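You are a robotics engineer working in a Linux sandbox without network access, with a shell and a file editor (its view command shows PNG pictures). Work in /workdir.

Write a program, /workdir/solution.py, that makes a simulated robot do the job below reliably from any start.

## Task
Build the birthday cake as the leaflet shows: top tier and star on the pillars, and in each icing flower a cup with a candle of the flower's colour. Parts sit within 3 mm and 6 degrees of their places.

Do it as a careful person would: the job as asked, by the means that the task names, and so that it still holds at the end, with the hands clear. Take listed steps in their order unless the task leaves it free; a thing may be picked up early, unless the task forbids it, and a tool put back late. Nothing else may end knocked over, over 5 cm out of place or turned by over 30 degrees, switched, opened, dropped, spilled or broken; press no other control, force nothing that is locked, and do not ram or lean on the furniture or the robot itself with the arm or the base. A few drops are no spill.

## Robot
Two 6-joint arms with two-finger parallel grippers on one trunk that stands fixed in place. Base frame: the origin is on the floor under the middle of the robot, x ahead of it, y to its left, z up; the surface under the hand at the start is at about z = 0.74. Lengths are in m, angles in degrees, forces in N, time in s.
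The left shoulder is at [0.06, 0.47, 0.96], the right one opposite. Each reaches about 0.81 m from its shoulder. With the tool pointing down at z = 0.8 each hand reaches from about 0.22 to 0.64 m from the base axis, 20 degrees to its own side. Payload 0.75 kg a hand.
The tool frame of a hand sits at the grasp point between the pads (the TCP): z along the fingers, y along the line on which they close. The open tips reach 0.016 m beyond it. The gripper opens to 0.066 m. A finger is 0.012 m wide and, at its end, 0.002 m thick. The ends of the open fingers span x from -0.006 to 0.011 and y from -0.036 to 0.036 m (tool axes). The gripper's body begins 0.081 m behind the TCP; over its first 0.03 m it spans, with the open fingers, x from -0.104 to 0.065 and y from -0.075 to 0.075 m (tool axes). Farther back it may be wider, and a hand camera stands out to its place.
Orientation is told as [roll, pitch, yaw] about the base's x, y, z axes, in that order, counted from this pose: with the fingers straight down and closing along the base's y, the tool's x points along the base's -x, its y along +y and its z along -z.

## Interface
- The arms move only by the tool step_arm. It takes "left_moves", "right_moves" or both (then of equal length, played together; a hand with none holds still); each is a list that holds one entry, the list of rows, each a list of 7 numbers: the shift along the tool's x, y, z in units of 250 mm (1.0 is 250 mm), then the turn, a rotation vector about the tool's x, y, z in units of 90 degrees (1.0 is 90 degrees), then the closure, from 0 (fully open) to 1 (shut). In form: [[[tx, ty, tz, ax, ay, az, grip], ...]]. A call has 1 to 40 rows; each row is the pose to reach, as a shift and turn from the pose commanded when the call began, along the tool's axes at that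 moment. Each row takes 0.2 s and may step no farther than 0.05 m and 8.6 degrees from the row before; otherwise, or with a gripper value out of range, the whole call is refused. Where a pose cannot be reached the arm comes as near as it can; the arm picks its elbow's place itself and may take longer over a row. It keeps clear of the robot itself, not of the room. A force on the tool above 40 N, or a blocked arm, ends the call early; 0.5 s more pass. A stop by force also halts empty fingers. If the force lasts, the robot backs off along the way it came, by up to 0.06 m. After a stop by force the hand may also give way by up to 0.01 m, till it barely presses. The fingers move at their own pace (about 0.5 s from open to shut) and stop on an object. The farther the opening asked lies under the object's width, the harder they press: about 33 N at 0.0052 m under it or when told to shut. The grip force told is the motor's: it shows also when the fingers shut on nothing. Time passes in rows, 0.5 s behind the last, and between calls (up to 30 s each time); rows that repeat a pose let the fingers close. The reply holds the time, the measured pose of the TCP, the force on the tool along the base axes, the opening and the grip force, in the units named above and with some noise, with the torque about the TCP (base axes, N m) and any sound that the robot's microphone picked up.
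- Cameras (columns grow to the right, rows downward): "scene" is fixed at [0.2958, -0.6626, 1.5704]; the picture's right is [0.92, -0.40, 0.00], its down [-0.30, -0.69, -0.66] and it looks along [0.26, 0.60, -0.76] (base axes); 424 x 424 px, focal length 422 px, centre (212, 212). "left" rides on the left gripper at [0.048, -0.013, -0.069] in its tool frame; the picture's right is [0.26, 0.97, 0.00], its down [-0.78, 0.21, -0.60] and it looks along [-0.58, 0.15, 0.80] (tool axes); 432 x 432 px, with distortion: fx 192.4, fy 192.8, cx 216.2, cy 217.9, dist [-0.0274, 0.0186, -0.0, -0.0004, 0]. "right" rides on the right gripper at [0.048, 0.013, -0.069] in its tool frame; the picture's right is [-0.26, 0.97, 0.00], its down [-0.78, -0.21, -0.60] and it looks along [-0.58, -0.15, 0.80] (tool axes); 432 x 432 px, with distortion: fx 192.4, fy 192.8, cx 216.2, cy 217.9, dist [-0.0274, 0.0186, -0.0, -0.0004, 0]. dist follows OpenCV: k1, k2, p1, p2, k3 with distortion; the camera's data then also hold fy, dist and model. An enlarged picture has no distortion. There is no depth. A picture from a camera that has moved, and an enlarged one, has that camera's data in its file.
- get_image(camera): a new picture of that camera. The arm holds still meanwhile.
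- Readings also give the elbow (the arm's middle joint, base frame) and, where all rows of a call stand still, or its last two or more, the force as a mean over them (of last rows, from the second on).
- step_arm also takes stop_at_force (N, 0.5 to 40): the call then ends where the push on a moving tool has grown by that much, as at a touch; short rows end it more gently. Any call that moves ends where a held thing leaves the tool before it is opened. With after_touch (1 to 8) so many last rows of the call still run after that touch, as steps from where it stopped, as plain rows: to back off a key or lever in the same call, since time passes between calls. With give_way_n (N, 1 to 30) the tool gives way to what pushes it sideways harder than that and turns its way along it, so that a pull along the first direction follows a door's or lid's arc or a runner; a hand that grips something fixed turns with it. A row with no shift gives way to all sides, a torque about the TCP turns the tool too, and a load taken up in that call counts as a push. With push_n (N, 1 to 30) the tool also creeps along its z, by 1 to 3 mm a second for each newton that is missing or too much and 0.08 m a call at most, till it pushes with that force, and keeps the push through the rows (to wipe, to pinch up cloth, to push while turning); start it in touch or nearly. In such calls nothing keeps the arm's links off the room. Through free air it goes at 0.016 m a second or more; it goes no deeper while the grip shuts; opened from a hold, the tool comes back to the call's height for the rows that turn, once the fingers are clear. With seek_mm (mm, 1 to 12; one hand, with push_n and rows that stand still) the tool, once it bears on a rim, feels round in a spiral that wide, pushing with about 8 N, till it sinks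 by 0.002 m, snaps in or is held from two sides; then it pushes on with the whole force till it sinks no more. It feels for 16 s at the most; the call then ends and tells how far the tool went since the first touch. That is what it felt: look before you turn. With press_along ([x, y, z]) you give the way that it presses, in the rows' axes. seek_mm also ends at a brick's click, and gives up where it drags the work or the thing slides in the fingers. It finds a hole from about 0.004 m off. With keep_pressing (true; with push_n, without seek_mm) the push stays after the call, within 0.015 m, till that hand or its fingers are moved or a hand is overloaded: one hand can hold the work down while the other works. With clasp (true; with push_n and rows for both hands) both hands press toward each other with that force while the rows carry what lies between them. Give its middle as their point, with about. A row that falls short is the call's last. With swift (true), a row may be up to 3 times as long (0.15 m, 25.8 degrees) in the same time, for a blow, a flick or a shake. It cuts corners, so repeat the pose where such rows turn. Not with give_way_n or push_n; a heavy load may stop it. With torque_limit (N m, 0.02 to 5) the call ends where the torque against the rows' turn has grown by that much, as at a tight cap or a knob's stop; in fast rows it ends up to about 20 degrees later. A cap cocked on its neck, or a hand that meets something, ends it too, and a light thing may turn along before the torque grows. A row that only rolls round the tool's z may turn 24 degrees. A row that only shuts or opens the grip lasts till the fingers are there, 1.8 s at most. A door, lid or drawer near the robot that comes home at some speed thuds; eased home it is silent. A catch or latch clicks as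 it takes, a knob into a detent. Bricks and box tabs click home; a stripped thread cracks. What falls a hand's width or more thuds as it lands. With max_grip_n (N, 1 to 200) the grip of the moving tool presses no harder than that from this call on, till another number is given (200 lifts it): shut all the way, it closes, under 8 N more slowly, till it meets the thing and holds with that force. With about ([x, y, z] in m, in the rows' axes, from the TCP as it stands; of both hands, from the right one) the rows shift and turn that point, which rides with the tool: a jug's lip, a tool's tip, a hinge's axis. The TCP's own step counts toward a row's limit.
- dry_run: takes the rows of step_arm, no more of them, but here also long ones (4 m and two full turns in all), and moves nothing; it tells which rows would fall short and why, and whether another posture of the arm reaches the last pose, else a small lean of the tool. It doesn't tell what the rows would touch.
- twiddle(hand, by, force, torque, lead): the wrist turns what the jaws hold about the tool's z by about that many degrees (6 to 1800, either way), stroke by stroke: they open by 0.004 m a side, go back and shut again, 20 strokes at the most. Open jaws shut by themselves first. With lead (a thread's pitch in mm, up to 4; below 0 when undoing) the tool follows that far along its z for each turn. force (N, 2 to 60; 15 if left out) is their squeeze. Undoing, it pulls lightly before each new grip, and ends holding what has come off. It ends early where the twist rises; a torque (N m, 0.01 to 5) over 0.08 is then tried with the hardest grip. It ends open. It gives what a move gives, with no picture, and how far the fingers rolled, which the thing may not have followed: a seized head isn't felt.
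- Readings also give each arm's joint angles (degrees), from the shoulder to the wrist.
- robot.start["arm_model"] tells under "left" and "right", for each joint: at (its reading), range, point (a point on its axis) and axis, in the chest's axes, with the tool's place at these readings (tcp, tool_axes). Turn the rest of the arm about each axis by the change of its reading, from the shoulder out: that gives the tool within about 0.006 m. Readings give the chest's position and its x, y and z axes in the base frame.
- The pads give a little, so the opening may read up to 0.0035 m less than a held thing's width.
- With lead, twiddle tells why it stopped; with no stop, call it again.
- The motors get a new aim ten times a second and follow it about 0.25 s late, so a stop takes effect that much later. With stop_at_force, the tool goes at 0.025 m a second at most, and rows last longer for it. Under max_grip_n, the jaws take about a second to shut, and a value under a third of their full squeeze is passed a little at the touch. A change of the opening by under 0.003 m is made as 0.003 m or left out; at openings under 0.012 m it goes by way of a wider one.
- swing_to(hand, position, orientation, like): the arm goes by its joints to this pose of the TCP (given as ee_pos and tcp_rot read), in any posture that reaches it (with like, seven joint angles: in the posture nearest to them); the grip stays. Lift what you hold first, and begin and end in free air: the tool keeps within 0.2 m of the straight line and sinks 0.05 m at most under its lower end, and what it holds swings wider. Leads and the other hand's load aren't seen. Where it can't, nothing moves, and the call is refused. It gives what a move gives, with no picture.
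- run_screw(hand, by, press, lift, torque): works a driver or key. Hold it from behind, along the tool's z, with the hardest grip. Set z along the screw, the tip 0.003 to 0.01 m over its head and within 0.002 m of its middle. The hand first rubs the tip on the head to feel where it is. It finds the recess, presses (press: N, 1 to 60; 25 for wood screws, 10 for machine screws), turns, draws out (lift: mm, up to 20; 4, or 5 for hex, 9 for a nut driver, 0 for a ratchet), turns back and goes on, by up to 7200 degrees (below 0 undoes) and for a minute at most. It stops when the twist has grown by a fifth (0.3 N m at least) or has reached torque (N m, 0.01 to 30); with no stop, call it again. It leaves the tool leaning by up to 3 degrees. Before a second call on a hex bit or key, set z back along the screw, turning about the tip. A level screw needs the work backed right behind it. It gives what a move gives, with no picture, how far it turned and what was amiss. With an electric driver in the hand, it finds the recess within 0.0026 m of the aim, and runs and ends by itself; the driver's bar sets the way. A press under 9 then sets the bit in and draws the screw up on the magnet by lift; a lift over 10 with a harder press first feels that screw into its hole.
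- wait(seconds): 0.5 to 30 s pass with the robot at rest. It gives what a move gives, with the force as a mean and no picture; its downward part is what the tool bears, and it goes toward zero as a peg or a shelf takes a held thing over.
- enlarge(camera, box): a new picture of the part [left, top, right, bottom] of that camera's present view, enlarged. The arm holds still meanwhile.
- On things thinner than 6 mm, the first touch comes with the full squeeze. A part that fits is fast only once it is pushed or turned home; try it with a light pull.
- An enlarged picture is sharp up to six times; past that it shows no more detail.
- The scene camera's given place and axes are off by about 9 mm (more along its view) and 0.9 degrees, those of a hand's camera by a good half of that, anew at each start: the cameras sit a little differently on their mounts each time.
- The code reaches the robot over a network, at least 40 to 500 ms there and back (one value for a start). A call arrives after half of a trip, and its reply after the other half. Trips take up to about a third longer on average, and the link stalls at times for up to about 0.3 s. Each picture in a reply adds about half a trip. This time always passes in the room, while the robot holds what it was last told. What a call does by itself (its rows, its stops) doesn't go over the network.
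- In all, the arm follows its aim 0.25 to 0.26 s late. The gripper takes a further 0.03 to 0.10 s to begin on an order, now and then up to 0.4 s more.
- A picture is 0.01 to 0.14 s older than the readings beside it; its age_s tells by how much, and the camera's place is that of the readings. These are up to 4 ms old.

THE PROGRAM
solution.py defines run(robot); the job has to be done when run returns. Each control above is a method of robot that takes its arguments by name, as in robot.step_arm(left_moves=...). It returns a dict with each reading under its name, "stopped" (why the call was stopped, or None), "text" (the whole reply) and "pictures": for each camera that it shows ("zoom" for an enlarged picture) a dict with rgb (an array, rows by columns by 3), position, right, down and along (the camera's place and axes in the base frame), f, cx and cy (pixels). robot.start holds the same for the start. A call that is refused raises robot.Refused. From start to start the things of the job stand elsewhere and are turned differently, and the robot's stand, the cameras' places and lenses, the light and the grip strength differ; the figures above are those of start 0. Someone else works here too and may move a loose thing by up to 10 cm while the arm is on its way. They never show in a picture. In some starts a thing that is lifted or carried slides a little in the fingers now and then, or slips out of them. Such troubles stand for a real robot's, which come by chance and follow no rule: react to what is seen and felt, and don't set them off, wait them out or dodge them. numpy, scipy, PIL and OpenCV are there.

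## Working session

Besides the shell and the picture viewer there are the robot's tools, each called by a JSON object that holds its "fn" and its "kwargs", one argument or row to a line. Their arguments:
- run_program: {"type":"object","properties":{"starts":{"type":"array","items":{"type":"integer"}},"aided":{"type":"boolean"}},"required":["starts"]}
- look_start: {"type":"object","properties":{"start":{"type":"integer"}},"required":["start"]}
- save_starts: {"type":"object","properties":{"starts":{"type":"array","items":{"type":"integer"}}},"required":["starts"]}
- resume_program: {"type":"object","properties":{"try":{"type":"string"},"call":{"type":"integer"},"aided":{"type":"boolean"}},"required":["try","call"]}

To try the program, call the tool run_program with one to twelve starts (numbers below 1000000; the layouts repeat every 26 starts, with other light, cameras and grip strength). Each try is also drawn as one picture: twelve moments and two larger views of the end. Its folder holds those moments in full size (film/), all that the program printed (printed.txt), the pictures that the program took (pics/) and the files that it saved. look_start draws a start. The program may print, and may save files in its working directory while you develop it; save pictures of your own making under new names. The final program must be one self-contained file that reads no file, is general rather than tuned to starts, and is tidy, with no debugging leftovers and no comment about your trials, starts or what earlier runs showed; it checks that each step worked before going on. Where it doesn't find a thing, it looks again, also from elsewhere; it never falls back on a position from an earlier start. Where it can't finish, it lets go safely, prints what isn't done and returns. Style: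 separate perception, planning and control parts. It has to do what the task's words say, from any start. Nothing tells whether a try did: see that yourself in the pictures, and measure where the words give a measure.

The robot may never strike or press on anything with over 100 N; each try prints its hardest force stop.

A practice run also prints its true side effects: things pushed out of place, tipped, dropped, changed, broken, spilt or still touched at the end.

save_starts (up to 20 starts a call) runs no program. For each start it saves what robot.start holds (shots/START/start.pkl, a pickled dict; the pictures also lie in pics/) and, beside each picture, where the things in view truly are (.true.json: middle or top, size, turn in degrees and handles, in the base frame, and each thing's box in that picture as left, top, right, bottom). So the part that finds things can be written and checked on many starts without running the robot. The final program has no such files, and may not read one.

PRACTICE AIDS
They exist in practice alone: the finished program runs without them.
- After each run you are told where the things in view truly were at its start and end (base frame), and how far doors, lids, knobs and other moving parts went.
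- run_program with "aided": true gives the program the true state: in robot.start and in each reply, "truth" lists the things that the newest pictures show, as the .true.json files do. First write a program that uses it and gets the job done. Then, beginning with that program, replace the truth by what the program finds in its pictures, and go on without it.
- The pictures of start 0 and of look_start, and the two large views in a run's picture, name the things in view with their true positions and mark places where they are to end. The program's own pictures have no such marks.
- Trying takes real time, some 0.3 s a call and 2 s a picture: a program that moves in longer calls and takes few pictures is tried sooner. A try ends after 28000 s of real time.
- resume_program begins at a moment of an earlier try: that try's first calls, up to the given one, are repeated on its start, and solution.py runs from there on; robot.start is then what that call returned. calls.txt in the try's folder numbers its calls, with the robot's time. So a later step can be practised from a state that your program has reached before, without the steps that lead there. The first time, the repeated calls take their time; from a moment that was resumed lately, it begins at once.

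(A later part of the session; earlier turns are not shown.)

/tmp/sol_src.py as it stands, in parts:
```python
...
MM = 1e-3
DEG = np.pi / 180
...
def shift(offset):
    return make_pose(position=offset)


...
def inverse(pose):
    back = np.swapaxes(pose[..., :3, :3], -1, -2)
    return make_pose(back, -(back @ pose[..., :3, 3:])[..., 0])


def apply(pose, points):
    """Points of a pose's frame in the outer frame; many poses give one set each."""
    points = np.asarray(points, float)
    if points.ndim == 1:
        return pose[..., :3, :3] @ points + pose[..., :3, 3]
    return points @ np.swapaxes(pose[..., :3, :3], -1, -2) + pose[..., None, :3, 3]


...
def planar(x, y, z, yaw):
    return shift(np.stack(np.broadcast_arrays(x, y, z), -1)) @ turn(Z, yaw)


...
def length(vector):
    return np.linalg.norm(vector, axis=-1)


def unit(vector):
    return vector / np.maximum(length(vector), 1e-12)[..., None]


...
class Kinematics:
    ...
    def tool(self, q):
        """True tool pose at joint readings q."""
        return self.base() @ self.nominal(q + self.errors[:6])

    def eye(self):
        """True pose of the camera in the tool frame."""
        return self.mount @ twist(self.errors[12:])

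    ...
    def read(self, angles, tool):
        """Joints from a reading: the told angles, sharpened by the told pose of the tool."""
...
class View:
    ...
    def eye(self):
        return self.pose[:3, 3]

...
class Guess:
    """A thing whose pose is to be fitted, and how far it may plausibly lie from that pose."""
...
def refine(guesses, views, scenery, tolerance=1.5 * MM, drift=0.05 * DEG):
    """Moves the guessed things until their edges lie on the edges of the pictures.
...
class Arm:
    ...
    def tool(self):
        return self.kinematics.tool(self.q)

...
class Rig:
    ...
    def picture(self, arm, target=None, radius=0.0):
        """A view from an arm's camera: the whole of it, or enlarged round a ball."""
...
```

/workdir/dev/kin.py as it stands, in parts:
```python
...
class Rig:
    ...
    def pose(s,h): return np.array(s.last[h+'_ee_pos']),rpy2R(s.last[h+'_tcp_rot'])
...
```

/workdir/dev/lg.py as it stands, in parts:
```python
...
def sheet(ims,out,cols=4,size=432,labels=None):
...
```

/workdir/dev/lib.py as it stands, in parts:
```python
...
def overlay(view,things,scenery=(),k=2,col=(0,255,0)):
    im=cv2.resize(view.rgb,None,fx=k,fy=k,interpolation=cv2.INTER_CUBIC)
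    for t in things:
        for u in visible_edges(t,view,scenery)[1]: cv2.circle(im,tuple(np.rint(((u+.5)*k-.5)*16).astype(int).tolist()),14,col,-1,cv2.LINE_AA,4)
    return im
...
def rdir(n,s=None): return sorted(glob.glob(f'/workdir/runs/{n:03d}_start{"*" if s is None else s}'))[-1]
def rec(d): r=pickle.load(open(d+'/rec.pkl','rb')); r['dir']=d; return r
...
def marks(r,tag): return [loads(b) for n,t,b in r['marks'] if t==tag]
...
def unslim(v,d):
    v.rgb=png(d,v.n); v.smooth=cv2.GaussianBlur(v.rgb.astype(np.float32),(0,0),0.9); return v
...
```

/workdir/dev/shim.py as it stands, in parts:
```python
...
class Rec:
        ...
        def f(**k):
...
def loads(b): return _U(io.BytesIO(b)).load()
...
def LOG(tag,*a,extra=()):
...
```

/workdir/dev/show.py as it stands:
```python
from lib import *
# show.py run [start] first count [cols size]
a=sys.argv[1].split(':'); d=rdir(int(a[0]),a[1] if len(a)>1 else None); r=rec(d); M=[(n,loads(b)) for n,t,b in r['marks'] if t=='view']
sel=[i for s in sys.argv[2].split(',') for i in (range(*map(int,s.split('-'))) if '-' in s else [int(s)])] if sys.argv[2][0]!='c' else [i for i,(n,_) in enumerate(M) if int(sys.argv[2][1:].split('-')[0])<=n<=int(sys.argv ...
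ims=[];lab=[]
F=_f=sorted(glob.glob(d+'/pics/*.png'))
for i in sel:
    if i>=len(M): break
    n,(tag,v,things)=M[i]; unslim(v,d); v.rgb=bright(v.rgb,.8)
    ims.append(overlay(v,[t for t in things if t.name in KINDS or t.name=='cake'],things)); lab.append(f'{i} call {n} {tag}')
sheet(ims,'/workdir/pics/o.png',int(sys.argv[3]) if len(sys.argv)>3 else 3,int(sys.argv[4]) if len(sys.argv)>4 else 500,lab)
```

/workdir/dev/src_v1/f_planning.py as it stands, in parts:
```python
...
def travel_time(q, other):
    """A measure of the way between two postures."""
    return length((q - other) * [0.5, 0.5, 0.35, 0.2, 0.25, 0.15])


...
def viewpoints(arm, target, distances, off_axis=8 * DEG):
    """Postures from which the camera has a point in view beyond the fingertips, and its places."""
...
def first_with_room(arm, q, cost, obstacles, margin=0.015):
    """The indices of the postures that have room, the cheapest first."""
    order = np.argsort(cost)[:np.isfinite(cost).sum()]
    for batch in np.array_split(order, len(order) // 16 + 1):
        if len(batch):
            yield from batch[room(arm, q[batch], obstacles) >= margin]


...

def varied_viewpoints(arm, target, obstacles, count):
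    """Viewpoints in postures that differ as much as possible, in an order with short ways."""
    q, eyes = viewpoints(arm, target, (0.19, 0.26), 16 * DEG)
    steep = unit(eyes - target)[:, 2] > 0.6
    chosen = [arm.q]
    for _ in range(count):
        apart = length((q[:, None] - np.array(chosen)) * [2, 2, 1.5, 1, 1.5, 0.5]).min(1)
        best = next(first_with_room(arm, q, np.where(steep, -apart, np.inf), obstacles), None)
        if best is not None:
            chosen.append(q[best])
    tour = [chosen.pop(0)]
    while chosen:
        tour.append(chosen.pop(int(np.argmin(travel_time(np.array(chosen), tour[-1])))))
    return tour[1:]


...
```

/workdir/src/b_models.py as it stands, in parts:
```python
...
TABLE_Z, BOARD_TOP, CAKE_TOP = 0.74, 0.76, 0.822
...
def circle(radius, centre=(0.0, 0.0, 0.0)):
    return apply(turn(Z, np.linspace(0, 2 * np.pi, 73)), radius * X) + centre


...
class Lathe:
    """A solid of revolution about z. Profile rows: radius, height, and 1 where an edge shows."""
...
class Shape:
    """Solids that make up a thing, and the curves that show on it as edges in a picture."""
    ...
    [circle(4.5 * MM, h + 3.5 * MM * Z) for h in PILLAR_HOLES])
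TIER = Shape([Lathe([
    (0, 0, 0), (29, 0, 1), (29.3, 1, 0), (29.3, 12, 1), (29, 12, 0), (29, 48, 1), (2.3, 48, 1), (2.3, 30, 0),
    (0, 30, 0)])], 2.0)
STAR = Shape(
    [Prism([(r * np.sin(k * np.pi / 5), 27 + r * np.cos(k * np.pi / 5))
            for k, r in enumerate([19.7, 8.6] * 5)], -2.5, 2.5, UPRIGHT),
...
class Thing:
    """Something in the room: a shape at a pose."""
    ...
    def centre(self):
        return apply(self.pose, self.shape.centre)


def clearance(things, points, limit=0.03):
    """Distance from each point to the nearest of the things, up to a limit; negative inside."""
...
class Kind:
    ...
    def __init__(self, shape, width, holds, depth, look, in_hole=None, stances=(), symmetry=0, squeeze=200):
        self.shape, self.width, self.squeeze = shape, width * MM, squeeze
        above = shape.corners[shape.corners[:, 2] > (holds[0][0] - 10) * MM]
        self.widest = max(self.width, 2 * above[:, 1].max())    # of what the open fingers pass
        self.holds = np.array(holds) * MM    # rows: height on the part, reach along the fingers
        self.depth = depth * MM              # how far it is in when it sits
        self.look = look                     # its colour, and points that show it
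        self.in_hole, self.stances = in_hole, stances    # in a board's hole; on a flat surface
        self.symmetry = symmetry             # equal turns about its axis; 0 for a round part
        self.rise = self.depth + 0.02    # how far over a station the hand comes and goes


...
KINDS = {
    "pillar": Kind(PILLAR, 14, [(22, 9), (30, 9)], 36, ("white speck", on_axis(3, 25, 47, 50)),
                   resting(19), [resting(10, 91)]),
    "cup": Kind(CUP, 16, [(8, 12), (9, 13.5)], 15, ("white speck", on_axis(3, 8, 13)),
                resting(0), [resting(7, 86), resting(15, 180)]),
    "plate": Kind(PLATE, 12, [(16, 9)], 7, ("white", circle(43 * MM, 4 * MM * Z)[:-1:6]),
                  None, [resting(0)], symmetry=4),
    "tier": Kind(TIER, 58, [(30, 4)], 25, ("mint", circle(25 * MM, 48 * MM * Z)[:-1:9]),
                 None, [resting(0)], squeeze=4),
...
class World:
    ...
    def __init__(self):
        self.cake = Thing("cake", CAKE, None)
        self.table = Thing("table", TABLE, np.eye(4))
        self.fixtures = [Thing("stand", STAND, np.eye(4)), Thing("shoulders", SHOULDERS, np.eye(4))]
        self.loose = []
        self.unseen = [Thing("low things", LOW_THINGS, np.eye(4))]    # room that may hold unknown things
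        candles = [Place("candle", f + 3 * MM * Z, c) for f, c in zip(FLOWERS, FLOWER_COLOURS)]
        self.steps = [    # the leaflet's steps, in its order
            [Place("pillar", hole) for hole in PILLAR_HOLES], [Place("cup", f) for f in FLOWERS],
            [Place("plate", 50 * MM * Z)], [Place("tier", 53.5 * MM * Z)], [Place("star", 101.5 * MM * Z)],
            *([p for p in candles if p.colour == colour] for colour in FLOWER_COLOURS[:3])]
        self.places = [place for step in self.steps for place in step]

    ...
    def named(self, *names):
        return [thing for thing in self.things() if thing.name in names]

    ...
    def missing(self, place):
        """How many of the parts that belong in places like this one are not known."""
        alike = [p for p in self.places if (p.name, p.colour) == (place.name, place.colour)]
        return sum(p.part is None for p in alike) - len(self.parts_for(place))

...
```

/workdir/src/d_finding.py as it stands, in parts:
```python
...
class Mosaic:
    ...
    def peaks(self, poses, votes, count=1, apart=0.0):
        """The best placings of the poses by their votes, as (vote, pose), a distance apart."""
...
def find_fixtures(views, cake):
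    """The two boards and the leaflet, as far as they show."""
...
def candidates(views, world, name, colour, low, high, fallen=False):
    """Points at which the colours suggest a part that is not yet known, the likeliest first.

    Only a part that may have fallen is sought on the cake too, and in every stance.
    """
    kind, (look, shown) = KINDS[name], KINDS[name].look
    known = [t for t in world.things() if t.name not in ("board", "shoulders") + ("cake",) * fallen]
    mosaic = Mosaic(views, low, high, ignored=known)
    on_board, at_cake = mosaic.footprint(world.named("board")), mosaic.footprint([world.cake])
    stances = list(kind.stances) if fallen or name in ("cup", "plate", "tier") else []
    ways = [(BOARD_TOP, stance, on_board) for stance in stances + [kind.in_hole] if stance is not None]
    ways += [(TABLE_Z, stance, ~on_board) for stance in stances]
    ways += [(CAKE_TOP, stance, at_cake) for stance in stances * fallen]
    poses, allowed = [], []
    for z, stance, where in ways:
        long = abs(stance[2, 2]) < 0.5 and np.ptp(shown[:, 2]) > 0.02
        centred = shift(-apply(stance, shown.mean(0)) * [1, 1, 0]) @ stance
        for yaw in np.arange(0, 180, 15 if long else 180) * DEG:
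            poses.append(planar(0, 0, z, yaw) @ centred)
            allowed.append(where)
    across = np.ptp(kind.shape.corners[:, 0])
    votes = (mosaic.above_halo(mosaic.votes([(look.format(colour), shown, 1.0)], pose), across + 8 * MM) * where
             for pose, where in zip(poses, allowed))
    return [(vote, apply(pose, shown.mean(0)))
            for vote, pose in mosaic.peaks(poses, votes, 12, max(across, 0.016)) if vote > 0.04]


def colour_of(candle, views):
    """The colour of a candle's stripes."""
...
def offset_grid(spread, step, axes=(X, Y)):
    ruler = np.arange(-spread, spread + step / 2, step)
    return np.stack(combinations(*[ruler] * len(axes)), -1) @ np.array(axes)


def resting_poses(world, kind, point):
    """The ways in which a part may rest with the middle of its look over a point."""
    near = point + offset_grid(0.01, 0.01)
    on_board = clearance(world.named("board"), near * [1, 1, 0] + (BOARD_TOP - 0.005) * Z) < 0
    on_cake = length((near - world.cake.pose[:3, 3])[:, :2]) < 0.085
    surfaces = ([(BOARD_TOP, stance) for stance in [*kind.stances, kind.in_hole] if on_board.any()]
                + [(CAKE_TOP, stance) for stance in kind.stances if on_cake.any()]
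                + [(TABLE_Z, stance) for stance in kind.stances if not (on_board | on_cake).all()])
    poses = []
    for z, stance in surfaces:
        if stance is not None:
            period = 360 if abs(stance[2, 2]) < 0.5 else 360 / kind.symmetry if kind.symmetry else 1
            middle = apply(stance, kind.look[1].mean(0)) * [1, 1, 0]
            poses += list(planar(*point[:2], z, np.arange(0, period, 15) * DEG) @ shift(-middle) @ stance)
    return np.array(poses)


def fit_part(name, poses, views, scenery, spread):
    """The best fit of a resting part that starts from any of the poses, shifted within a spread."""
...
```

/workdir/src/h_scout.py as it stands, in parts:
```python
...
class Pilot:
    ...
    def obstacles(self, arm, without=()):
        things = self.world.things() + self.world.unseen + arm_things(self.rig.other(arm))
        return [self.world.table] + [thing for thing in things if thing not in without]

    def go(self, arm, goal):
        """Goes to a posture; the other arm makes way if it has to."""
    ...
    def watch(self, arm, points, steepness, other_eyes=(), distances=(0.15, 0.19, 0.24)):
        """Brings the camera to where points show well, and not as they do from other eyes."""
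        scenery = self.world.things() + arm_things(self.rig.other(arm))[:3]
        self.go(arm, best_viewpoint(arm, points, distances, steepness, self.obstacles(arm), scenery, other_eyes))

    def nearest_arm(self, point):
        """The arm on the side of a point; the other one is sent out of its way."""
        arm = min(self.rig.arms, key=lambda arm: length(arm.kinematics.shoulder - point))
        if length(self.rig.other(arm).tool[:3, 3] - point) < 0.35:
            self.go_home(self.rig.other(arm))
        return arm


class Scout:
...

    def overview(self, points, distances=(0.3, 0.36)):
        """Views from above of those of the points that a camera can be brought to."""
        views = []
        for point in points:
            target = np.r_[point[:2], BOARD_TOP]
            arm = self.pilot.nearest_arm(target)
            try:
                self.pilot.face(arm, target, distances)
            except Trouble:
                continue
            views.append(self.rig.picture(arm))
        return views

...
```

{"fn": "run_program", "kwargs": {
  "starts": [26,27,28,29,30,31]
}}

```text
start 26: the program ran to its end; ended at 316 s after 189 calls; force stops 0; side effects: none; picture: runs/017_start26/film.png
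truly, at the start (base frame, m): iced birthday cake middle [0.54, -0.067, 0.781], turned 39.0 degrees; spiked pillar middle [0.401, -0.31, 0.789], turned -81.0 degrees; spiked pillar middle [0.46, -0.3, 0.789], turned -81.0 degrees; spiked pillar middle [0.41, -0.364, 0.789], turned -81.0 degrees; spiked pillar middle [0.469, -0.354, 0.789], turned -81.0 degrees; separator plate middle [0.579, -0.311, 0.774], turned -81.0 degrees; small top tier middle [0.476, -0.431, 0.784], turned -81.0 degrees; gold star topper middle [0.624, -0.405, 0.774], turned -81.0 degrees; pink striped candle middle [0.58, 0.315, 0.773], turned -90.0 degrees; candle cup middle [0.376, 0.154, 0.747], turned 164.0 degrees; blue striped candle middle [0.645, 0.25, 0.773], turned -90.0 degrees; candle cup middle [0.605, 0.09, 0.755], turned 145.0 degrees; yellow striped candle middle [0.58, 0.185, 0.773], turned -90.0 degrees; candle cup middle [0.631, 0.363, 0.759], turned -16.0 degrees; pink striped candle middle [0.645, 0.185, 0.773], turned -90.0 degrees; candle cup middle [0.425, 0.39, 0.747], turned -64.0 degrees
truly, at the end (base frame, m): iced birthday cake middle [0.54, -0.067, 0.781], turned 39.0 degrees; spiked pillar middle [0.401, -0.31, 0.789], turned -81.0 degrees; spiked pillar middle [0.46, -0.3, 0.789], turned -81.0 degrees; spiked pillar middle [0.41, -0.364, 0.789], turned -81.0 degrees; spiked pillar middle [0.469, -0.354, 0.789], turned -81.0 degrees; separator plate middle [0.579, -0.311, 0.774], turned -81.0 degrees; small top tier middle [0.476, -0.431, 0.784], turned -81.0 degrees; gold star topper middle [0.624, -0.405, 0.774], turned -81.0 degrees; candle cup middle [0.693, 0.285, 0.747], turned 159.0 degrees; pink striped candle middle [0.58, 0.315, 0.773], turned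 -90.0 degrees; candle cup middle [0.376, 0.154, 0.747], turned 164.0 degrees; blue striped candle middle [0.645, 0.25, 0.773], turned -90.0 degrees; candle cup middle [0.631, 0.363, 0.759], turned -16.0 degrees; pink striped candle middle [0.645, 0.185, 0.773], turned -90.0 degrees; blue striped candle middle [0.58, 0.25, 0.773], turned -90.0 degrees; candle cup middle [0.436, 0.132, 0.747], turned -83.0 degrees
# missing {} ['board', 'board', 'leaflet']

calls 189 pics 75 sim 316 real 230 in calls 164

start 27: the program ran to its end; ended at 370 s after 187 calls; force stops 0; side effects: none; picture: runs/017_start27/film.png
truly, at the start (base frame, m): iced birthday cake middle [0.509, 0.029, 0.781], turned 60.0 degrees; spiked pillar middle [0.381, -0.223, 0.789], turned -83.0 degrees; spiked pillar middle [0.441, -0.216, 0.789], turned -83.0 degrees; spiked pillar middle [0.388, -0.278, 0.789], turned -83.0 degrees; spiked pillar middle [0.447, -0.27, 0.789], turned -83.0 degrees; separator plate middle [0.558, -0.232, 0.774], turned -83.0 degrees; small top tier middle [0.451, -0.347, 0.784], turned -83.0 degrees; gold star topper middle [0.6, -0.328, 0.774], turned -83.0 degrees; candle cup middle [0.361, 0.169, 0.747], turned -20.0 degrees; pink striped candle middle [0.53, 0.415, 0.773], turned -90.0 degrees; candle cup middle [0.419, 0.209, 0.747], turned 177.0 degrees; blue striped candle middle [0.595, 0.35, 0.773], turned -90.0 degrees; candle cup middle [0.54, 0.159, 0.747], turned 178.0 degrees; yellow striped candle middle [0.53, 0.285, 0.773], turned -90.0 degrees; candle cup middle [0.338, 0.345, 0.747], turned 1.0 degrees; pink striped candle middle [0.595, 0.285, 0.773], turned -90.0 degrees
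truly, at the end (base frame, m): iced birthday cake middle [0.509, 0.029, 0.781], turned 60.0 degrees; spiked pillar middle [0.381, -0.223, 0.789], turned -83.0 degrees; spiked pillar middle [0.441, -0.216, 0.789], turned -83.0 degrees; spiked pillar middle [0.388, -0.278, 0.789], turned -83.0 degrees; spiked pillar middle [0.447, -0.27, 0.789], turned -83.0 degrees; separator plate middle [0.558, -0.232, 0.774], turned -83.0 degrees; small top tier middle [0.451, -0.347, 0.784], turned -83.0 degrees; gold star topper middle [0.6, -0.328, 0.774], turned -83.0 degrees; candle cup middle [0.361, 0.169, 0.747], turned -20.0 degrees; pink striped candle middle [0.53, 0.415, 0.773], turned -90.0 degrees; candle cup middle [0.419, 0.209, 0.747], turned 177.0 degrees; blue striped candle middle [0.595, 0.35, 0.773], turned -90.0 degrees; candle cup middle [0.54, 0.159, 0.747], turned 178.0 degrees; yellow striped candle middle [0.53, 0.285, 0.773], turned -90.0 degrees; candle cup middle [0.338, 0.345, 0.747], turned 1.0 degrees; pink striped candle middle [0.595, 0.285, 0.773], turned -90.0 degrees
# missing {'pillar': 2} ['board', 'board', 'leaflet']

calls 187 pics 75 sim 370 real 260 in calls 181

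start 28: the program ran to its end; ended at 267 s after 170 calls; force stops 0; side effects: none; picture: runs/017_start28/film.png
truly, at the start (base frame, m): iced birthday cake middle [0.392, -0.1, 0.781], turned 116.0 degrees; spiked pillar middle [0.373, -0.317, 0.789], turned -87.0 degrees; spiked pillar middle [0.433, -0.313, 0.789], turned -87.0 degrees; spiked pillar middle [0.376, -0.372, 0.789], turned -87.0 degrees; separator plate middle [0.55, -0.337, 0.774], turned -87.0 degrees; small top tier middle [0.436, -0.445, 0.784], turned -87.0 degrees; gold star topper middle [0.585, -0.435, 0.774], turned -87.0 degrees; candle cup middle [0.528, 0.133, 0.747], turned 82.0 degrees; pink striped candle middle [0.48, 0.315, 0.773], turned -90.0 degrees; candle cup middle [0.392, 0.369, 0.747], turned -99.0 degrees; blue striped candle middle [0.545, 0.25, 0.773], turned -90.0 degrees; candle cup middle [0.412, 0.128, 0.747], turned 94.0 degrees; yellow striped candle middle [0.48, 0.185, 0.773], turned -90.0 degrees; candle cup middle [0.287, 0.195, 0.747], turned -165.0 degrees; pink striped candle middle [0.545, 0.185, 0.773], turned -90.0 degrees; candle cup middle [0.278, 0.301, 0.747], turned -35.0 degrees
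truly, at the end (base frame, m): iced birthday cake middle [0.392, -0.1, 0.781], turned 116.0 degrees; spiked pillar middle [0.373, -0.317, 0.789], turned -87.0 degrees; spiked pillar middle [0.433, -0.313, 0.789], turned -87.0 degrees; spiked pillar middle [0.376, -0.372, 0.789], turned -87.0 degrees; spiked pillar middle [0.436, -0.368, 0.789], turned -87.0 degrees; separator plate middle [0.55, -0.337, 0.774], turned -87.0 degrees; small top tier middle [0.436, -0.445, 0.784], turned -87.0 degrees; gold star topper middle [0.585, -0.435, 0.774], turned -87.0 degrees; candle cup middle [0.528, 0.133, 0.747], turned 82.0 degrees; pink striped candle middle [0.48, 0.315, 0.773], turned -90.0 degrees; candle cup middle [0.392, 0.369, 0.747], turned -99.0 degrees; blue striped candle middle [0.545, 0.25, 0.773], turned -90.0 degrees; candle cup middle [0.412, 0.128, 0.747], turned 94.0 degrees; yellow striped candle middle [0.48, 0.185, 0.773], turned -90.0 degrees; candle cup middle [0.287, 0.195, 0.747], turned -165.0 degrees; pink striped candle middle [0.545, 0.185, 0.773], turned -90.0 degrees
# missing {} ['board', 'board', 'leaflet']

calls 170 pics 68 sim 267 real 198 in calls 132

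start 29: the program ran to its end; ended at 298 s after 177 calls; force stops 0; side effects: none; picture: runs/017_start29/film.png
truly, at the start (base frame, m): iced birthday cake middle [0.432, -0.003, 0.781], turned 112.0 degrees; spiked pillar middle [0.324, -0.275, 0.789], turned -79.0 degrees; spiked pillar middle [0.383, -0.264, 0.789], turned -79.0 degrees; spiked pillar middle [0.334, -0.329, 0.789], turned -79.0 degrees; spiked pillar middle [0.393, -0.318, 0.789], turned -79.0 degrees; separator plate middle [0.502, -0.272, 0.774], turned -79.0 degrees; small top tier middle [0.403, -0.395, 0.784], turned -79.0 degrees; candle cup middle [0.285, 0.337, 0.747], turned -138.0 degrees; pink striped candle middle [0.48, 0.365, 0.773], turned -90.0 degrees; candle cup middle [0.345, 0.3, 0.759], turned -90.0 degrees; blue striped candle middle [0.545, 0.3, 0.773], turned -90.0 degrees; candle cup middle [0.655, 0.241, 0.747], turned 118.0 degrees; yellow striped candle middle [0.48, 0.235, 0.773], turned -90.0 degrees; candle cup middle [0.49, 0.165, 0.747], turned 116.0 degrees; pink striped candle middle [0.545, 0.235, 0.773], turned -90.0 degrees; candle cup middle [0.381, 0.469, 0.755], turned 31.0 degrees
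truly, at the end (base frame, m): iced birthday cake middle [0.432, -0.003, 0.781], turned 112.0 degrees; spiked pillar middle [0.324, -0.275, 0.789], turned -79.0 degrees; spiked pillar middle [0.383, -0.264, 0.789], turned -79.0 degrees; spiked pillar middle [0.334, -0.329, 0.789], turned -79.0 degrees; spiked pillar middle [0.393, -0.318, 0.789], turned -79.0 degrees; separator plate middle [0.502, -0.272, 0.774], turned -79.0 degrees; small top tier middle [0.403, -0.395, 0.784], turned -79.0 degrees; gold star topper middle [0.55, -0.365, 0.774], turned -79.0 degrees; candle cup middle [0.285, 0.337, 0.747], turned -138.0 degrees; pink striped candle middle [0.48, 0.365, 0.773], turned -90.0 degrees; candle cup middle [0.345, 0.3, 0.759], turned -90.0 degrees; blue striped candle middle [0.545, 0.3, 0.773], turned -90.0 degrees; candle cup middle [0.655, 0.241, 0.747], turned 118.0 degrees; candle cup middle [0.49, 0.165, 0.747], turned 116.0 degrees; pink striped candle middle [0.545, 0.235, 0.773], turned -90.0 degrees; candle cup middle [0.381, 0.469, 0.755], turned 31.0 degrees
# missing {'pillar': 1} ['board', 'board', 'leaflet']

calls 177 pics 74 sim 298 real 223 in calls 152

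start 30: the program ran to its end; ended at 270 s after 164 calls; force stops 0; side effects: none; picture: runs/017_start30/film.png
truly, at the start (base frame, m): iced birthday cake middle [0.587, -0.216, 0.781], turned 94.0 degrees; spiked pillar middle [0.453, -0.406, 0.789], turned -91.0 degrees; spiked pillar middle [0.513, -0.407, 0.789], turned -91.0 degrees; spiked pillar middle [0.452, -0.461, 0.789], turned -91.0 degrees; spiked pillar middle [0.512, -0.462, 0.789], turned -91.0 degrees; separator plate middle [0.627, -0.438, 0.774], turned -91.0 degrees; small top tier middle [0.507, -0.539, 0.784], turned -91.0 degrees; gold star topper middle [0.657, -0.538, 0.774], turned -91.0 degrees; candle cup middle [0.346, 0.255, 0.755], turned -125.0 degrees; pink striped candle middle [0.58, 0.215, 0.773], turned -90.0 degrees; candle cup middle [0.378, 0.044, 0.747], turned 135.0 degrees; blue striped candle middle [0.645, 0.15, 0.773], turned -90.0 degrees; candle cup middle [0.713, 0.262, 0.747], turned -25.0 degrees; yellow striped candle middle [0.58, 0.085, 0.773], turned -90.0 degrees; pink striped candle middle [0.645, 0.085, 0.773], turned -90.0 degrees; candle cup middle [0.476, 0.089, 0.76], turned -10.0 degrees
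truly, at the end (base frame, m): iced birthday cake middle [0.587, -0.216, 0.781], turned 94.0 degrees; spiked pillar middle [0.453, -0.406, 0.789], turned -91.0 degrees; spiked pillar middle [0.513, -0.407, 0.789], turned -91.0 degrees; spiked pillar middle [0.452, -0.461, 0.789], turned -91.0 degrees; spiked pillar middle [0.512, -0.462, 0.789], turned -91.0 degrees; separator plate middle [0.627, -0.438, 0.774], turned -91.0 degrees; small top tier middle [0.507, -0.539, 0.784], turned -91.0 degrees; gold star topper middle [0.657, -0.538, 0.774], turned -91.0 degrees; candle cup middle [0.346, 0.255, 0.755], turned -125.0 degrees; pink striped candle middle [0.58, 0.215, 0.773], turned -90.0 degrees; candle cup middle [0.378, 0.044, 0.747], turned 135.0 degrees; blue striped candle middle [0.645, 0.15, 0.773], turned -90.0 degrees; candle cup middle [0.713, 0.262, 0.747], turned -25.0 degrees; yellow striped candle middle [0.58, 0.085, 0.773], turned -90.0 degrees; candle cup middle [0.509, 0.33, 0.747], turned 20.0 degrees; pink striped candle middle [0.645, 0.085, 0.773], turned -90.0 degrees
# missing {} ['board', 'board', 'leaflet']

calls 164 pics 68 sim 270 real 201 in calls 134

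start 31: the program ran to its end; ended at 317 s after 182 calls; force stops 0; side effects: none; picture: runs/017_start31/film.png
truly, at the start (base frame, m): iced birthday cake middle [0.394, 0.02, 0.781], turned 62.0 degrees; spiked pillar middle [0.269, -0.211, 0.789], turned -87.0 degrees; spiked pillar middle [0.328, -0.208, 0.789], turned -87.0 degrees; spiked pillar middle [0.272, -0.266, 0.789], turned -87.0 degrees; spiked pillar middle [0.332, -0.262, 0.789], turned -87.0 degrees; separator plate middle [0.445, -0.231, 0.774], turned -87.0 degrees; small top tier middle [0.331, -0.34, 0.784], turned -87.0 degrees; gold star topper middle [0.481, -0.329, 0.774], turned -87.0 degrees; candle cup middle [0.615, 0.409, 0.747], turned -61.0 degrees; pink striped candle middle [0.43, 0.415, 0.773], turned -90.0 degrees; candle cup middle [0.221, 0.505, 0.747], turned -160.0 degrees; blue striped candle middle [0.495, 0.35, 0.773], turned -90.0 degrees; candle cup middle [0.356, 0.472, 0.747], turned -88.0 degrees; yellow striped candle middle [0.43, 0.285, 0.773], turned -90.0 degrees; candle cup middle [0.553, 0.308, 0.747], turned 117.0 degrees; candle cup middle [0.186, 0.332, 0.747], turned 49.0 degrees
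truly, at the end (base frame, m): iced birthday cake middle [0.394, 0.02, 0.781], turned 62.0 degrees; spiked pillar middle [0.269, -0.211, 0.789], turned -87.0 degrees; spiked pillar middle [0.328, -0.208, 0.789], turned -87.0 degrees; spiked pillar middle [0.272, -0.266, 0.789], turned -87.0 degrees; spiked pillar middle [0.332, -0.262, 0.789], turned -87.0 degrees; separator plate middle [0.445, -0.231, 0.774], turned -87.0 degrees; small top tier middle [0.331, -0.34, 0.784], turned -87.0 degrees; gold star topper middle [0.481, -0.329, 0.774], turned -87.0 degrees; candle cup middle [0.615, 0.409, 0.747], turned -61.0 degrees; pink striped candle middle [0.43, 0.415, 0.773], turned -90.0 degrees; blue striped candle middle [0.495, 0.35, 0.773], turned -90.0 degrees; candle cup middle [0.553, 0.308, 0.747], turned 117.0 degrees; pink striped candle middle [0.495, 0.285, 0.773], turned -90.0 degrees; candle cup middle [0.186, 0.332, 0.747], turned 49.0 degrees; blue striped candle middle [0.43, 0.35, 0.773], turned -90.0 degrees; candle cup middle [0.338, 0.197, 0.755], turned 112.0 degrees
# missing {} ['board', 'board', 'leaflet']

calls 182 pics 75 sim 317 real 233 in calls 160
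```

```bash
cd /workdir; cat runs/017_start27/full.txt | cut -c1-150; grep pillar runs/017_start29/full.txt | cut -c1-150
```

```text
27 calibrated right 9 1
50 calibrated left 10 1
53 calibrated right 1 1
70 fixtures board board leaflet
f: [0.85/646] 74 examined plate 0.69 558.0 -232.0 764.0; None True
f: [0.56/89] f: [0.27/76] 81 examined pillar 0.50 350.0 -250.0 810.2; None False
f: [0.88/413] 87 examined pillar 0.47 450.0 -262.0 810.2; None True
f: [0.54/106] f: [0.57/144] 94 examined pillar 0.44 350.0 -270.0 810.2; None True
f: [0.37/133] 99 examined pillar 0.43 366.0 -402.0 810.2; None False
f: [0.21/505] 104 examined pillar 0.43 434.0 -370.0 810.2; None False
f: [0.50/116] f: [0.44/136] 112 examined pillar 0.39 354.0 -312.0 810.2; None False
f: [0.68/416] f: [0.66/573] 121 examined tier 0.49 444.0 -346.0 808.0; None True
f: [0.88/185] c: 16.6 0.1 3.2; 126 examined pink candle 0.78 530.0 416.0 779.8; pink True
f: [0.87/223] c: 16.7 0.5 3.3; 132 examined pink candle 0.65 594.0 286.0 779.8; pink True
f: [0.85/203] c: 2.0 16.0 5.0; 137 examined blue candle 0.69 530.0 352.0 779.8; blue True
f: [0.83/189] c: 1.7 16.1 4.8; 142 examined blue candle 0.62 596.0 350.0 779.8; blue True
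f: [0.85/185] c: 0.0 0.0 16.8; 147 examined yellow candle 0.72 530.0 286.0 779.8; yellow True
f: [0.85/185] c: 0.0 0.0 17.2; 153 examined yellow candle 0.69 594.0 416.0 779.8; yellow True
f: [0.77/304] 157 examined star 0.68 600.0 -332.0 785.3; None True
f: [0.92/314] 162 examined cup 0.92 418.0 204.0 747.0; None True
f: [0.89/305] 167 examined cup 0.86 364.0 176.0 747.6; None True
f: [0.89/318] 171 examined cup 0.86 330.0 458.0 747.0; None True
f: [0.88/319] 175 examined cup 0.86 330.0 388.0 747.0; None True
f: [0.88/318] 179 examined cup 0.85 334.0 340.0 747.0; None True
f: [0.87/286] 185 examined cup 0.81 538.0 166.0 747.0; None True
# missing {'pillar': 2} ['board', 'board', 'leaflet']
f: [0.88/447] 77 examined pillar 0.84 400.0 -318.0 810.2; None True
f: [0.89/438] 81 examined pillar 0.79 342.0 -330.0 810.2; None True
f: [0.84/420] 86 examined pillar 0.68 390.0 -264.0 810.2; None True
f: [0.17/367] 90 examined pillar 0.61 352.0 298.0 810.2; None False
f: [0.19/444] 95 examined pillar 0.51 376.0 -394.0 810.2; None False
f: [0.26/445] 100 examined pillar 0.48 386.0 -418.0 810.2; None False
f: [0.37/295] 105 examined pillar 0.46 298.0 -314.0 810.2; None False
# missing {'pillar': 1} ['board', 'board', 'leaflet']
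```

```bash
cd /workdir/dev; python3 show.py 17:27 0-8 4 400
```

```text
(no output)
```

View /workdir/pics/o.png

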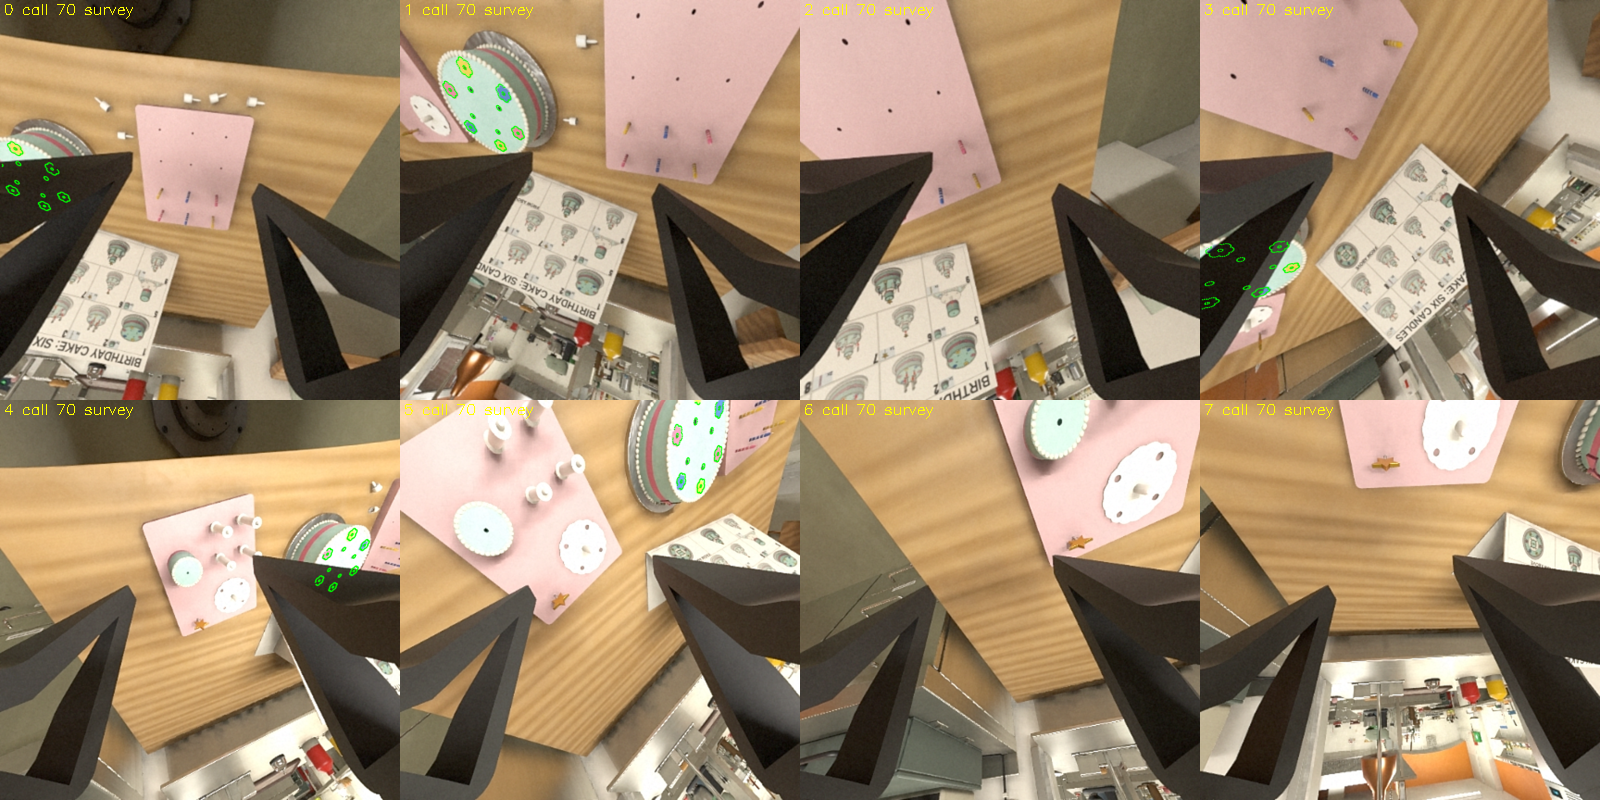

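```bash
cd /workdir/dev; cat > t15.py <<'EOF'
from lib import *
ims=[];lab=[]
for s in (26,27,28):
    d=rdir(17,s); r=rec(d); M=[loads(b) for n,t,b in r['marks'] if t=='view']; k=0
    for tag,v,things in M:
        if tag=='examine' and things[-1].name=='tier' and k<2:
            unslim(v,d); ims.append(overlay(v,things[-1:],things)); k+=1
sheet(ims,'../pics/o.png',3,520)
EOF
python3 t15.py; grep -h tier ../runs/017*/full.txt
```

```text
f: [0.66/363] f: [0.67/568] 108 examined tier 0.58 474.0 -428.0 808.0; None True
f: [0.68/416] f: [0.66/573] 121 examined tier 0.49 444.0 -346.0 808.0; None True
f: [0.63/382] f: [0.66/567] 103 examined tier 0.57 428.0 -442.0 808.0; None True
f: [0.70/393] f: [0.65/582] 113 examined tier 0.58 400.0 -390.0 808.0; None True
f: [0.69/338] f: [0.67/515] 98 examined tier 0.79 504.0 -528.0 808.0; None True
f: [0.69/375] f: [0.69/585] 112 examined tier 0.65 326.0 -340.0 808.0; None True
```

View /workdir/pics/o.png

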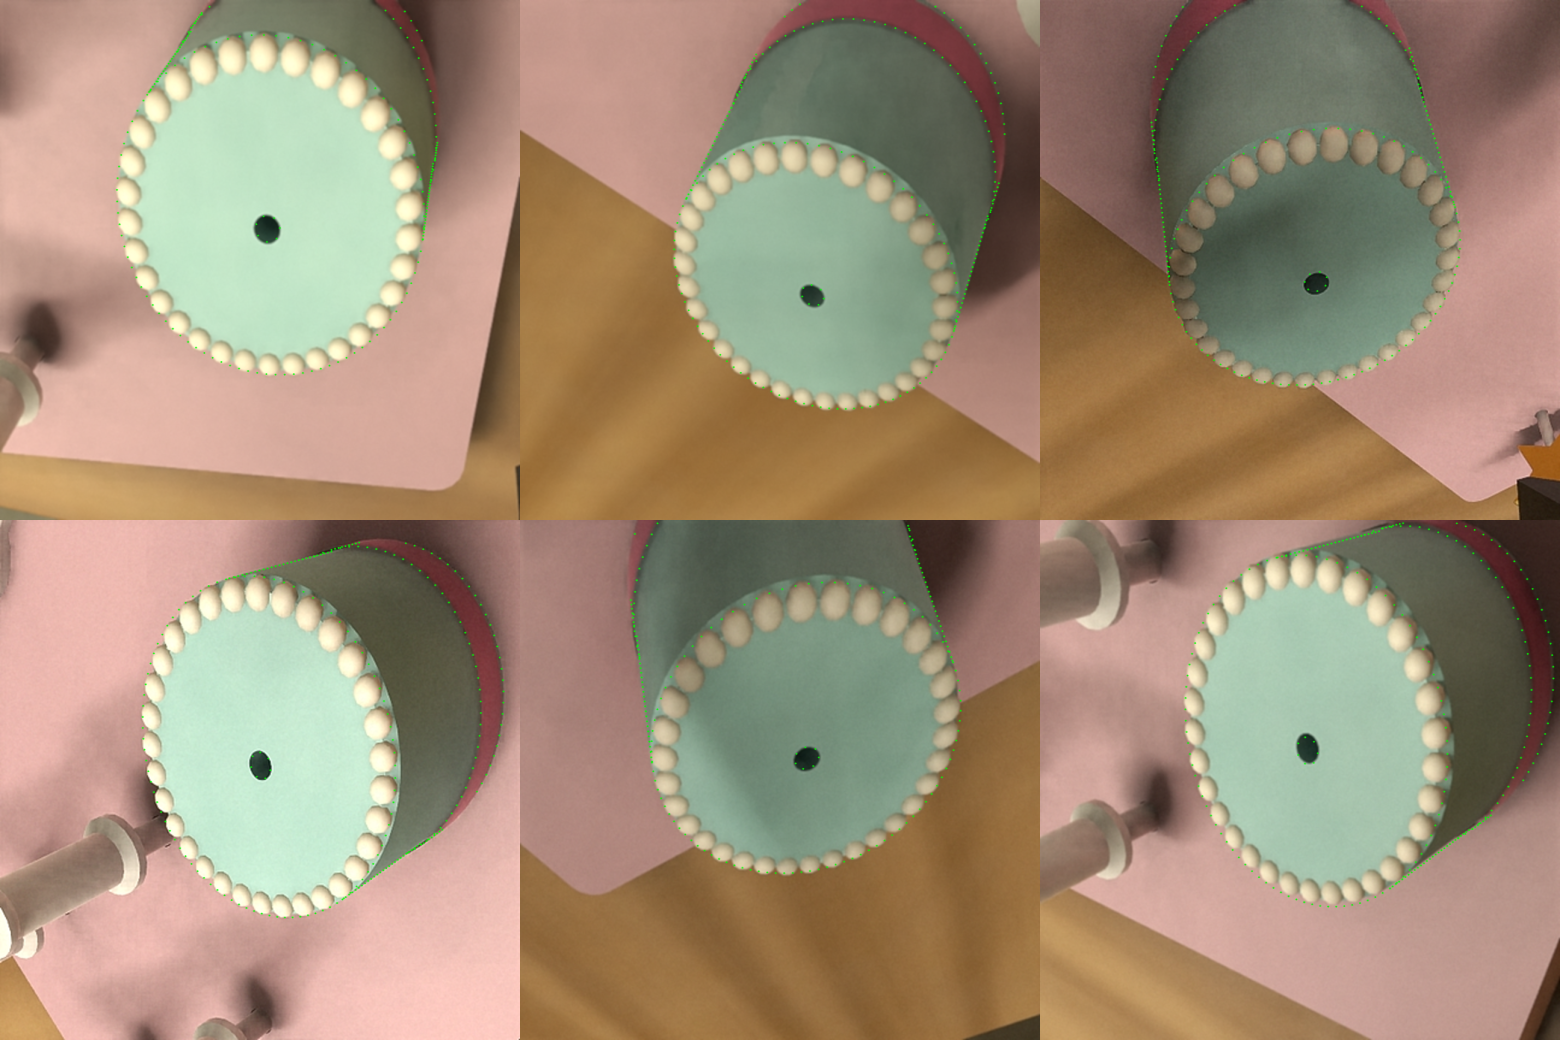

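```bash
cd /workdir/dev; cat > t16.py <<'EOF'
from lib import *
sets=[]
for s in range(26,32):
    d=rdir(17,s); r=rec(d); M=[loads(b) for n,t,b in r['marks'] if t=='view']
    V=[(unslim(v,d),things) for tag,v,things in M if tag=='examine' and things[-1].name=='tier']
    sets.append(([v for v,_ in V],V[0][1][-1].pose))
def model(p):
    R,H,rr,z0,z1,h=p
    return Shape([Lathe([(0,0,0),(R,0,0),(rr,z0,1),(rr,z1,1),(R,z1,0),(R,H,1),(28.3,H,0),(28.6,H+1.2,0),(28,H+2.5,0),(26.3,H+3.2,0),(24.6,H+2.5,0),(24,H+1.2,0),(24.3,H,0),(h,H,1),(h,30,0),(0,30,0)])],2.0)
def ev(p,show=False):
    sh=model(p); out=[]; ims=[]
    for V,P in sets:
        g=Guess(Thing('t',sh,planar(*P[:2,3],.76,0)),(3,3,.7),(.3,.3,.1)); refine([g],V,[],2*MM); out.append(g.score)
        if show: print(round(g.score,2),(g.thing.pose[:3,3]-[*P[:2,3],.76])/MM); ims.append(overlay(V[1],[g.thing]))
    if show: sheet(ims,'../pics/o.png',3,520)
    return np.mean(out)
p=np.array([29,48,29.3,1,12,2.3]); b=ev(p); print(b)
for it in range(2):
    for i,st in enumerate([.3,.5,.3,.7,.5,.15]):
        for sg in (1,-1):
            while True:
                q=p.copy(); q[i]+=sg*st
                if q[3]<0: break
                v=ev(q)
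                if v>b+.001: p,b=q,v
                else: break
    print(p,b)
ev(p,True)
EOF
python3 t16.py
```

```text
0.7049542791359414
[29.  46.  29.3  2.4 12.   2.3] 0.7901172569800026
[29.  46.  29.3  2.4 12.   2.3] 0.7901172569800026
0.79 [ 0.047 -0.017  0.062]
0.8 [-0.093 -0.039 -0.234]
0.81 [-0.176  0.106 -0.798]
0.8 [-0.135  0.2    0.684]
0.74 [ 0.023 -0.052 -2.457]
0.79 [ 0.035 -0.036 -0.044]
```

```bash
cd /workdir; python3 - <<'EOF'
p='src/b_models.py'; s=open(p).read()
a=s.index('TIER = Shape'); b=s.index('STAR = Shape')
s=s[:a]+'''TIER = Shape([Lathe([
    (0, 0, 0), (29, 0, 0), (29.3, 2.2, 1), (29.3, 12, 1), (29, 12, 0), (29, 46, 1), (28.3, 46, 0), (28.6, 47.2, 0),
    (28, 48.5, 0), (26.3, 49.2, 0), (24.6, 48.5, 0), (24, 47.2, 0), (24.3, 46, 0), (2.3, 46, 1), (2.3, 30, 0),
    (0, 30, 0)])], 2.0)
'''+s[b:]
s=s.replace('circle(25 * MM, 48 * MM * Z)','circle(20 * MM, 46 * MM * Z)').replace('101.5 * MM * Z','99.5 * MM * Z')
open(p,'w').write(s)

p='src/d_finding.py'; s=open(p).read()
s=s.replace('''    return [(vote, apply(pose, shown.mean(0)))
            for vote, pose in mosaic.peaks(poses, votes, 12, max(across, 0.016)) if vote > 0.04]''','''    return [(vote, apply(pose, kind.middle))
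            for vote, pose in mosaic.peaks(poses, votes, 12, max(across, 0.016)) if vote > 0.04]''')
s=s.replace('centred = shift(-apply(stance, shown.mean(0)) * [1, 1, 0]) @ stance','centred = shift(-apply(stance, kind.middle) * [1, 1, 0]) @ stance')
s=s.replace('middle = apply(stance, kind.look[1].mean(0)) * [1, 1, 0]','middle = apply(stance, kind.middle) * [1, 1, 0]').replace('with the middle of its look over a point','with its middle over a point')
open(p,'w').write(s)
p='src/b_models.py'; s=open(p).read()
s=s.replace('''        self.in_hole, self.stances =''','''        self.middle = (look[1].mean(0)[2] + shape.centre[2] * (width > 20)) / (1 + (width > 20)) * Z
        self.in_hole, self.stances =''') if False else s
s=s.replace('''        self.in_hole, self.stances =''','''        self.middle = shape.corners[:, 2].max() / 2 * Z    # of what shows when it sits
        self.in_hole, self.stances =''')
open(p,'w').write(s)

p='src/f_planning.py'; s=open(p).read()
s=s.replace('''def varied_viewpoints(''','''def covering_viewpoints(arm, middle, spread, distances, obstacles, count):
    """Viewpoints that between them show a square of the table steeply and from several sides."""
    points = middle + offset_grid(spread, spread / 5)
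    q = np.vstack([viewpoints(arm, target, distances, 22 * DEG)[0]
                   for target in middle + offset_grid(spread / 2, spread / 2)])
    cameras = arm.kinematics.tool(q) @ arm.kinematics.eye()
    eyes, (across, down, depth) = cameras[:, :3, 3], np.moveaxis(apply(inverse(cameras), points), -1, 0)
    sights = eyes[:, None] - points
    worth = unit(sights)[..., 2] ** 3 * np.minimum(max(distances) / length(sights), 1)
    worth *= (np.abs(across) < depth) & (down > -depth) & (down < -0.15 * depth)
    need, fresh, chosen = np.ones(len(points)), np.ones(len(q)), []
    for _ in range(count):
        best = next(first_with_room(arm, q, -fresh * (worth @ need), obstacles), None)
        if best is not None:
            chosen.append(q[best])
            need *= 1 - 0.6 * worth[best]
            fresh *= 1 - np.exp(-(length(eyes - eyes[best]) / (0.35 * min(distances))) ** 2)
    return short_tour(arm.q, chosen)


def short_tour(start, postures):
    tour, postures = [start], list(postures)
    while postures:
        tour.append(postures.pop(int(np.argmin(travel_time(np.array(postures), tour[-1])))))
    return tour[1:]


def varied_viewpoints(''')
s=s.replace('''    tour = [chosen.pop(0)]
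    while chosen:
        tour.append(chosen.pop(int(np.argmin(travel_time(np.array(chosen), tour[-1])))))
    return tour[1:]
''','''    return short_tour(arm.q, chosen[1:])
''').replace("as much as possible, in an order with short ways.","as much as possible.")
open(p,'w').write(s)

p='src/h_scout.py'; s=open(p).read()
a=s.index('    def overview(')
s=s[:a]+'''    def overview(self, middle, spread, distances, count):
        """Views from above of a square of the table."""
        middle, views = np.r_[middle[:2], BOARD_TOP], []
        arm = self.pilot.nearest_arm(middle)
        for q in covering_viewpoints(arm, middle, spread, distances, self.pilot.obstacles(arm), count):
            self.pilot.go(arm, q)
            views.append(self.rig.picture(arm))
        LOG('overview', *views)
        return views

    def survey(self, distances=(0.26, 0.33)):
        """Looks over the table on both sides of the cake, and examines what may be a missing part."""
        world, views = self.world, []
        for side in (1, -1):
            views += self.overview(world.cake.pose[:3, 3] + 0.32 * side * Y, 0.24, distances, 5)
        if not world.named("board"):
            world.fixtures += find_fixtures(views, world.cake)
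            LOG('fixtures', *[f.name for f in world.fixtures[2:]])
        if world.named("leaflet"):
            world.unseen = [thing for thing in world.unseen if thing.name != "backdrop"]
        for step in sorted(world.steps, key=lambda step: -step[0].kind.shape.radius):
            if world.missing(step[0]) > 0:
                self.gather(step[0], views, (0.15, -0.75), (0.9, 0.75))

    def gather(self, place, views, low, high, fallen=False):
        """Examines what looks like a missing part for a place, till none is missing."""
        misses = 0
        for vote, point in candidates(views, self.world, place.name, place.colour, low, high, fallen):
            if self.world.missing(place) <= 0 or misses == 4:
                break
            if clearance(self.world.loose, point) > 2 * MM:
                part = self.examine(place.name, point)
                LOG('examined', place, float(vote), point / MM, part and part.colour, part is not None)
                if part:
                    self.world.loose.append(part)
                misses += part is None

    def examine(self, name, point, spread=0.012):
        """The part that close views from several sides show at a point, or None."""
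        kind, world, views = KINDS[name], self.world, []
        arm = self.pilot.nearest_arm(point)
        for steepness in (0.8, 0.7, 0.55, 0.7):
            try:
                self.pilot.watch(arm, point[None] + 5 * MM * Z, steepness, [view.eye for view in views[-2:]])
            except Trouble:
                return None
            views.append(self.rig.picture(arm, point, kind.shape.radius + spread))
            if len(views) > 1:
                guess = fit_part(name, resting_poses(world, kind, point), views[-3:], world.things(), spread)
                part, middle = guess.thing, apply(guess.thing.pose, kind.middle)
                LOG('  fit', guess)
                if guess.score > 0.68 and length((middle - point)[:2]) < 1.5 * spread:
                    LOG('examine', *views, extra=[part])
                    part.colour = colour_of(part, views) if name == "candle" else None
                    return part if clearance(world.loose, part.centre) > 2 * MM else None
                if guess.score < 0.4:
                    break
                point = middle
        LOG('examine', *views, extra=[part])
        return None
'''
open(p,'w').write(s)
EOF
cd dev; ./build.sh x4.py; cat > t17.py <<'EOF'
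from lib import *
d=rdir(17,27); r=rec(d); job=marks(r,'calibrated')[0]; W=job.world
for arm,s in zip(job.rig.arms,(1,-1)):
    t=time.time(); m=W.cake.pose[:3,3]*[1,1,0]+[0,.32*s,.76]
    Q=covering_viewpoints(arm,m,.24,(.26,.33),job.pilot.obstacles(arm),5); print(time.time()-t)
    for q in Q: c=arm.kinematics.tool(q)@arm.kinematics.eye(); print(c[:3,3]-m,c[:3,2],np.degrees(q).round())
EOF
python3 t17.py
```

```text
0.2667224407196045
[-0.23  -0.015  0.311] [ 0.551  0.054 -0.833] [-28.  -8. 111.   0.  81. -15.]
[-0.022  0.02   0.314] [ 0.044  0.524 -0.851] [ -5.  13.  83.  -7.  80. -81.]
[-0.022 -0.22   0.314] [ 0.044  0.524 -0.851] [ -33.   32.   54.   -4.   89. -110.]
[0.022 0.22  0.314] [-0.044 -0.524 -0.851] [  6.  24.  68.   2.  90. 109.]
[ 0.129 -0.096  0.329] [-0.257 -0.144 -0.955] [-24.  41.  40.   6.  81. 154.]
0.19672155380249023
[-0.23   0.035  0.309] [ 0.561 -0.057 -0.826] [ 39.  -0. 102.  -2.  83.  27.]
[-0.082 -0.056  0.315] [ 0.383  0.362 -0.85 ] [ 22.  17.  78.  -4.  89. -35.]
[-0.027 -0.215  0.315] [ 0.06   0.524 -0.85 ] [  4.  14.  82.  -6.  83. -93.]
[-0.044  0.147  0.326] [ 0.157 -0.332 -0.93 ] [ 33.  18.  78.   9.  67. 108.]
[0.082 0.056 0.315] [-0.383 -0.362 -0.85 ] [ 22.  36.  47.   3.  93. 145.]
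```

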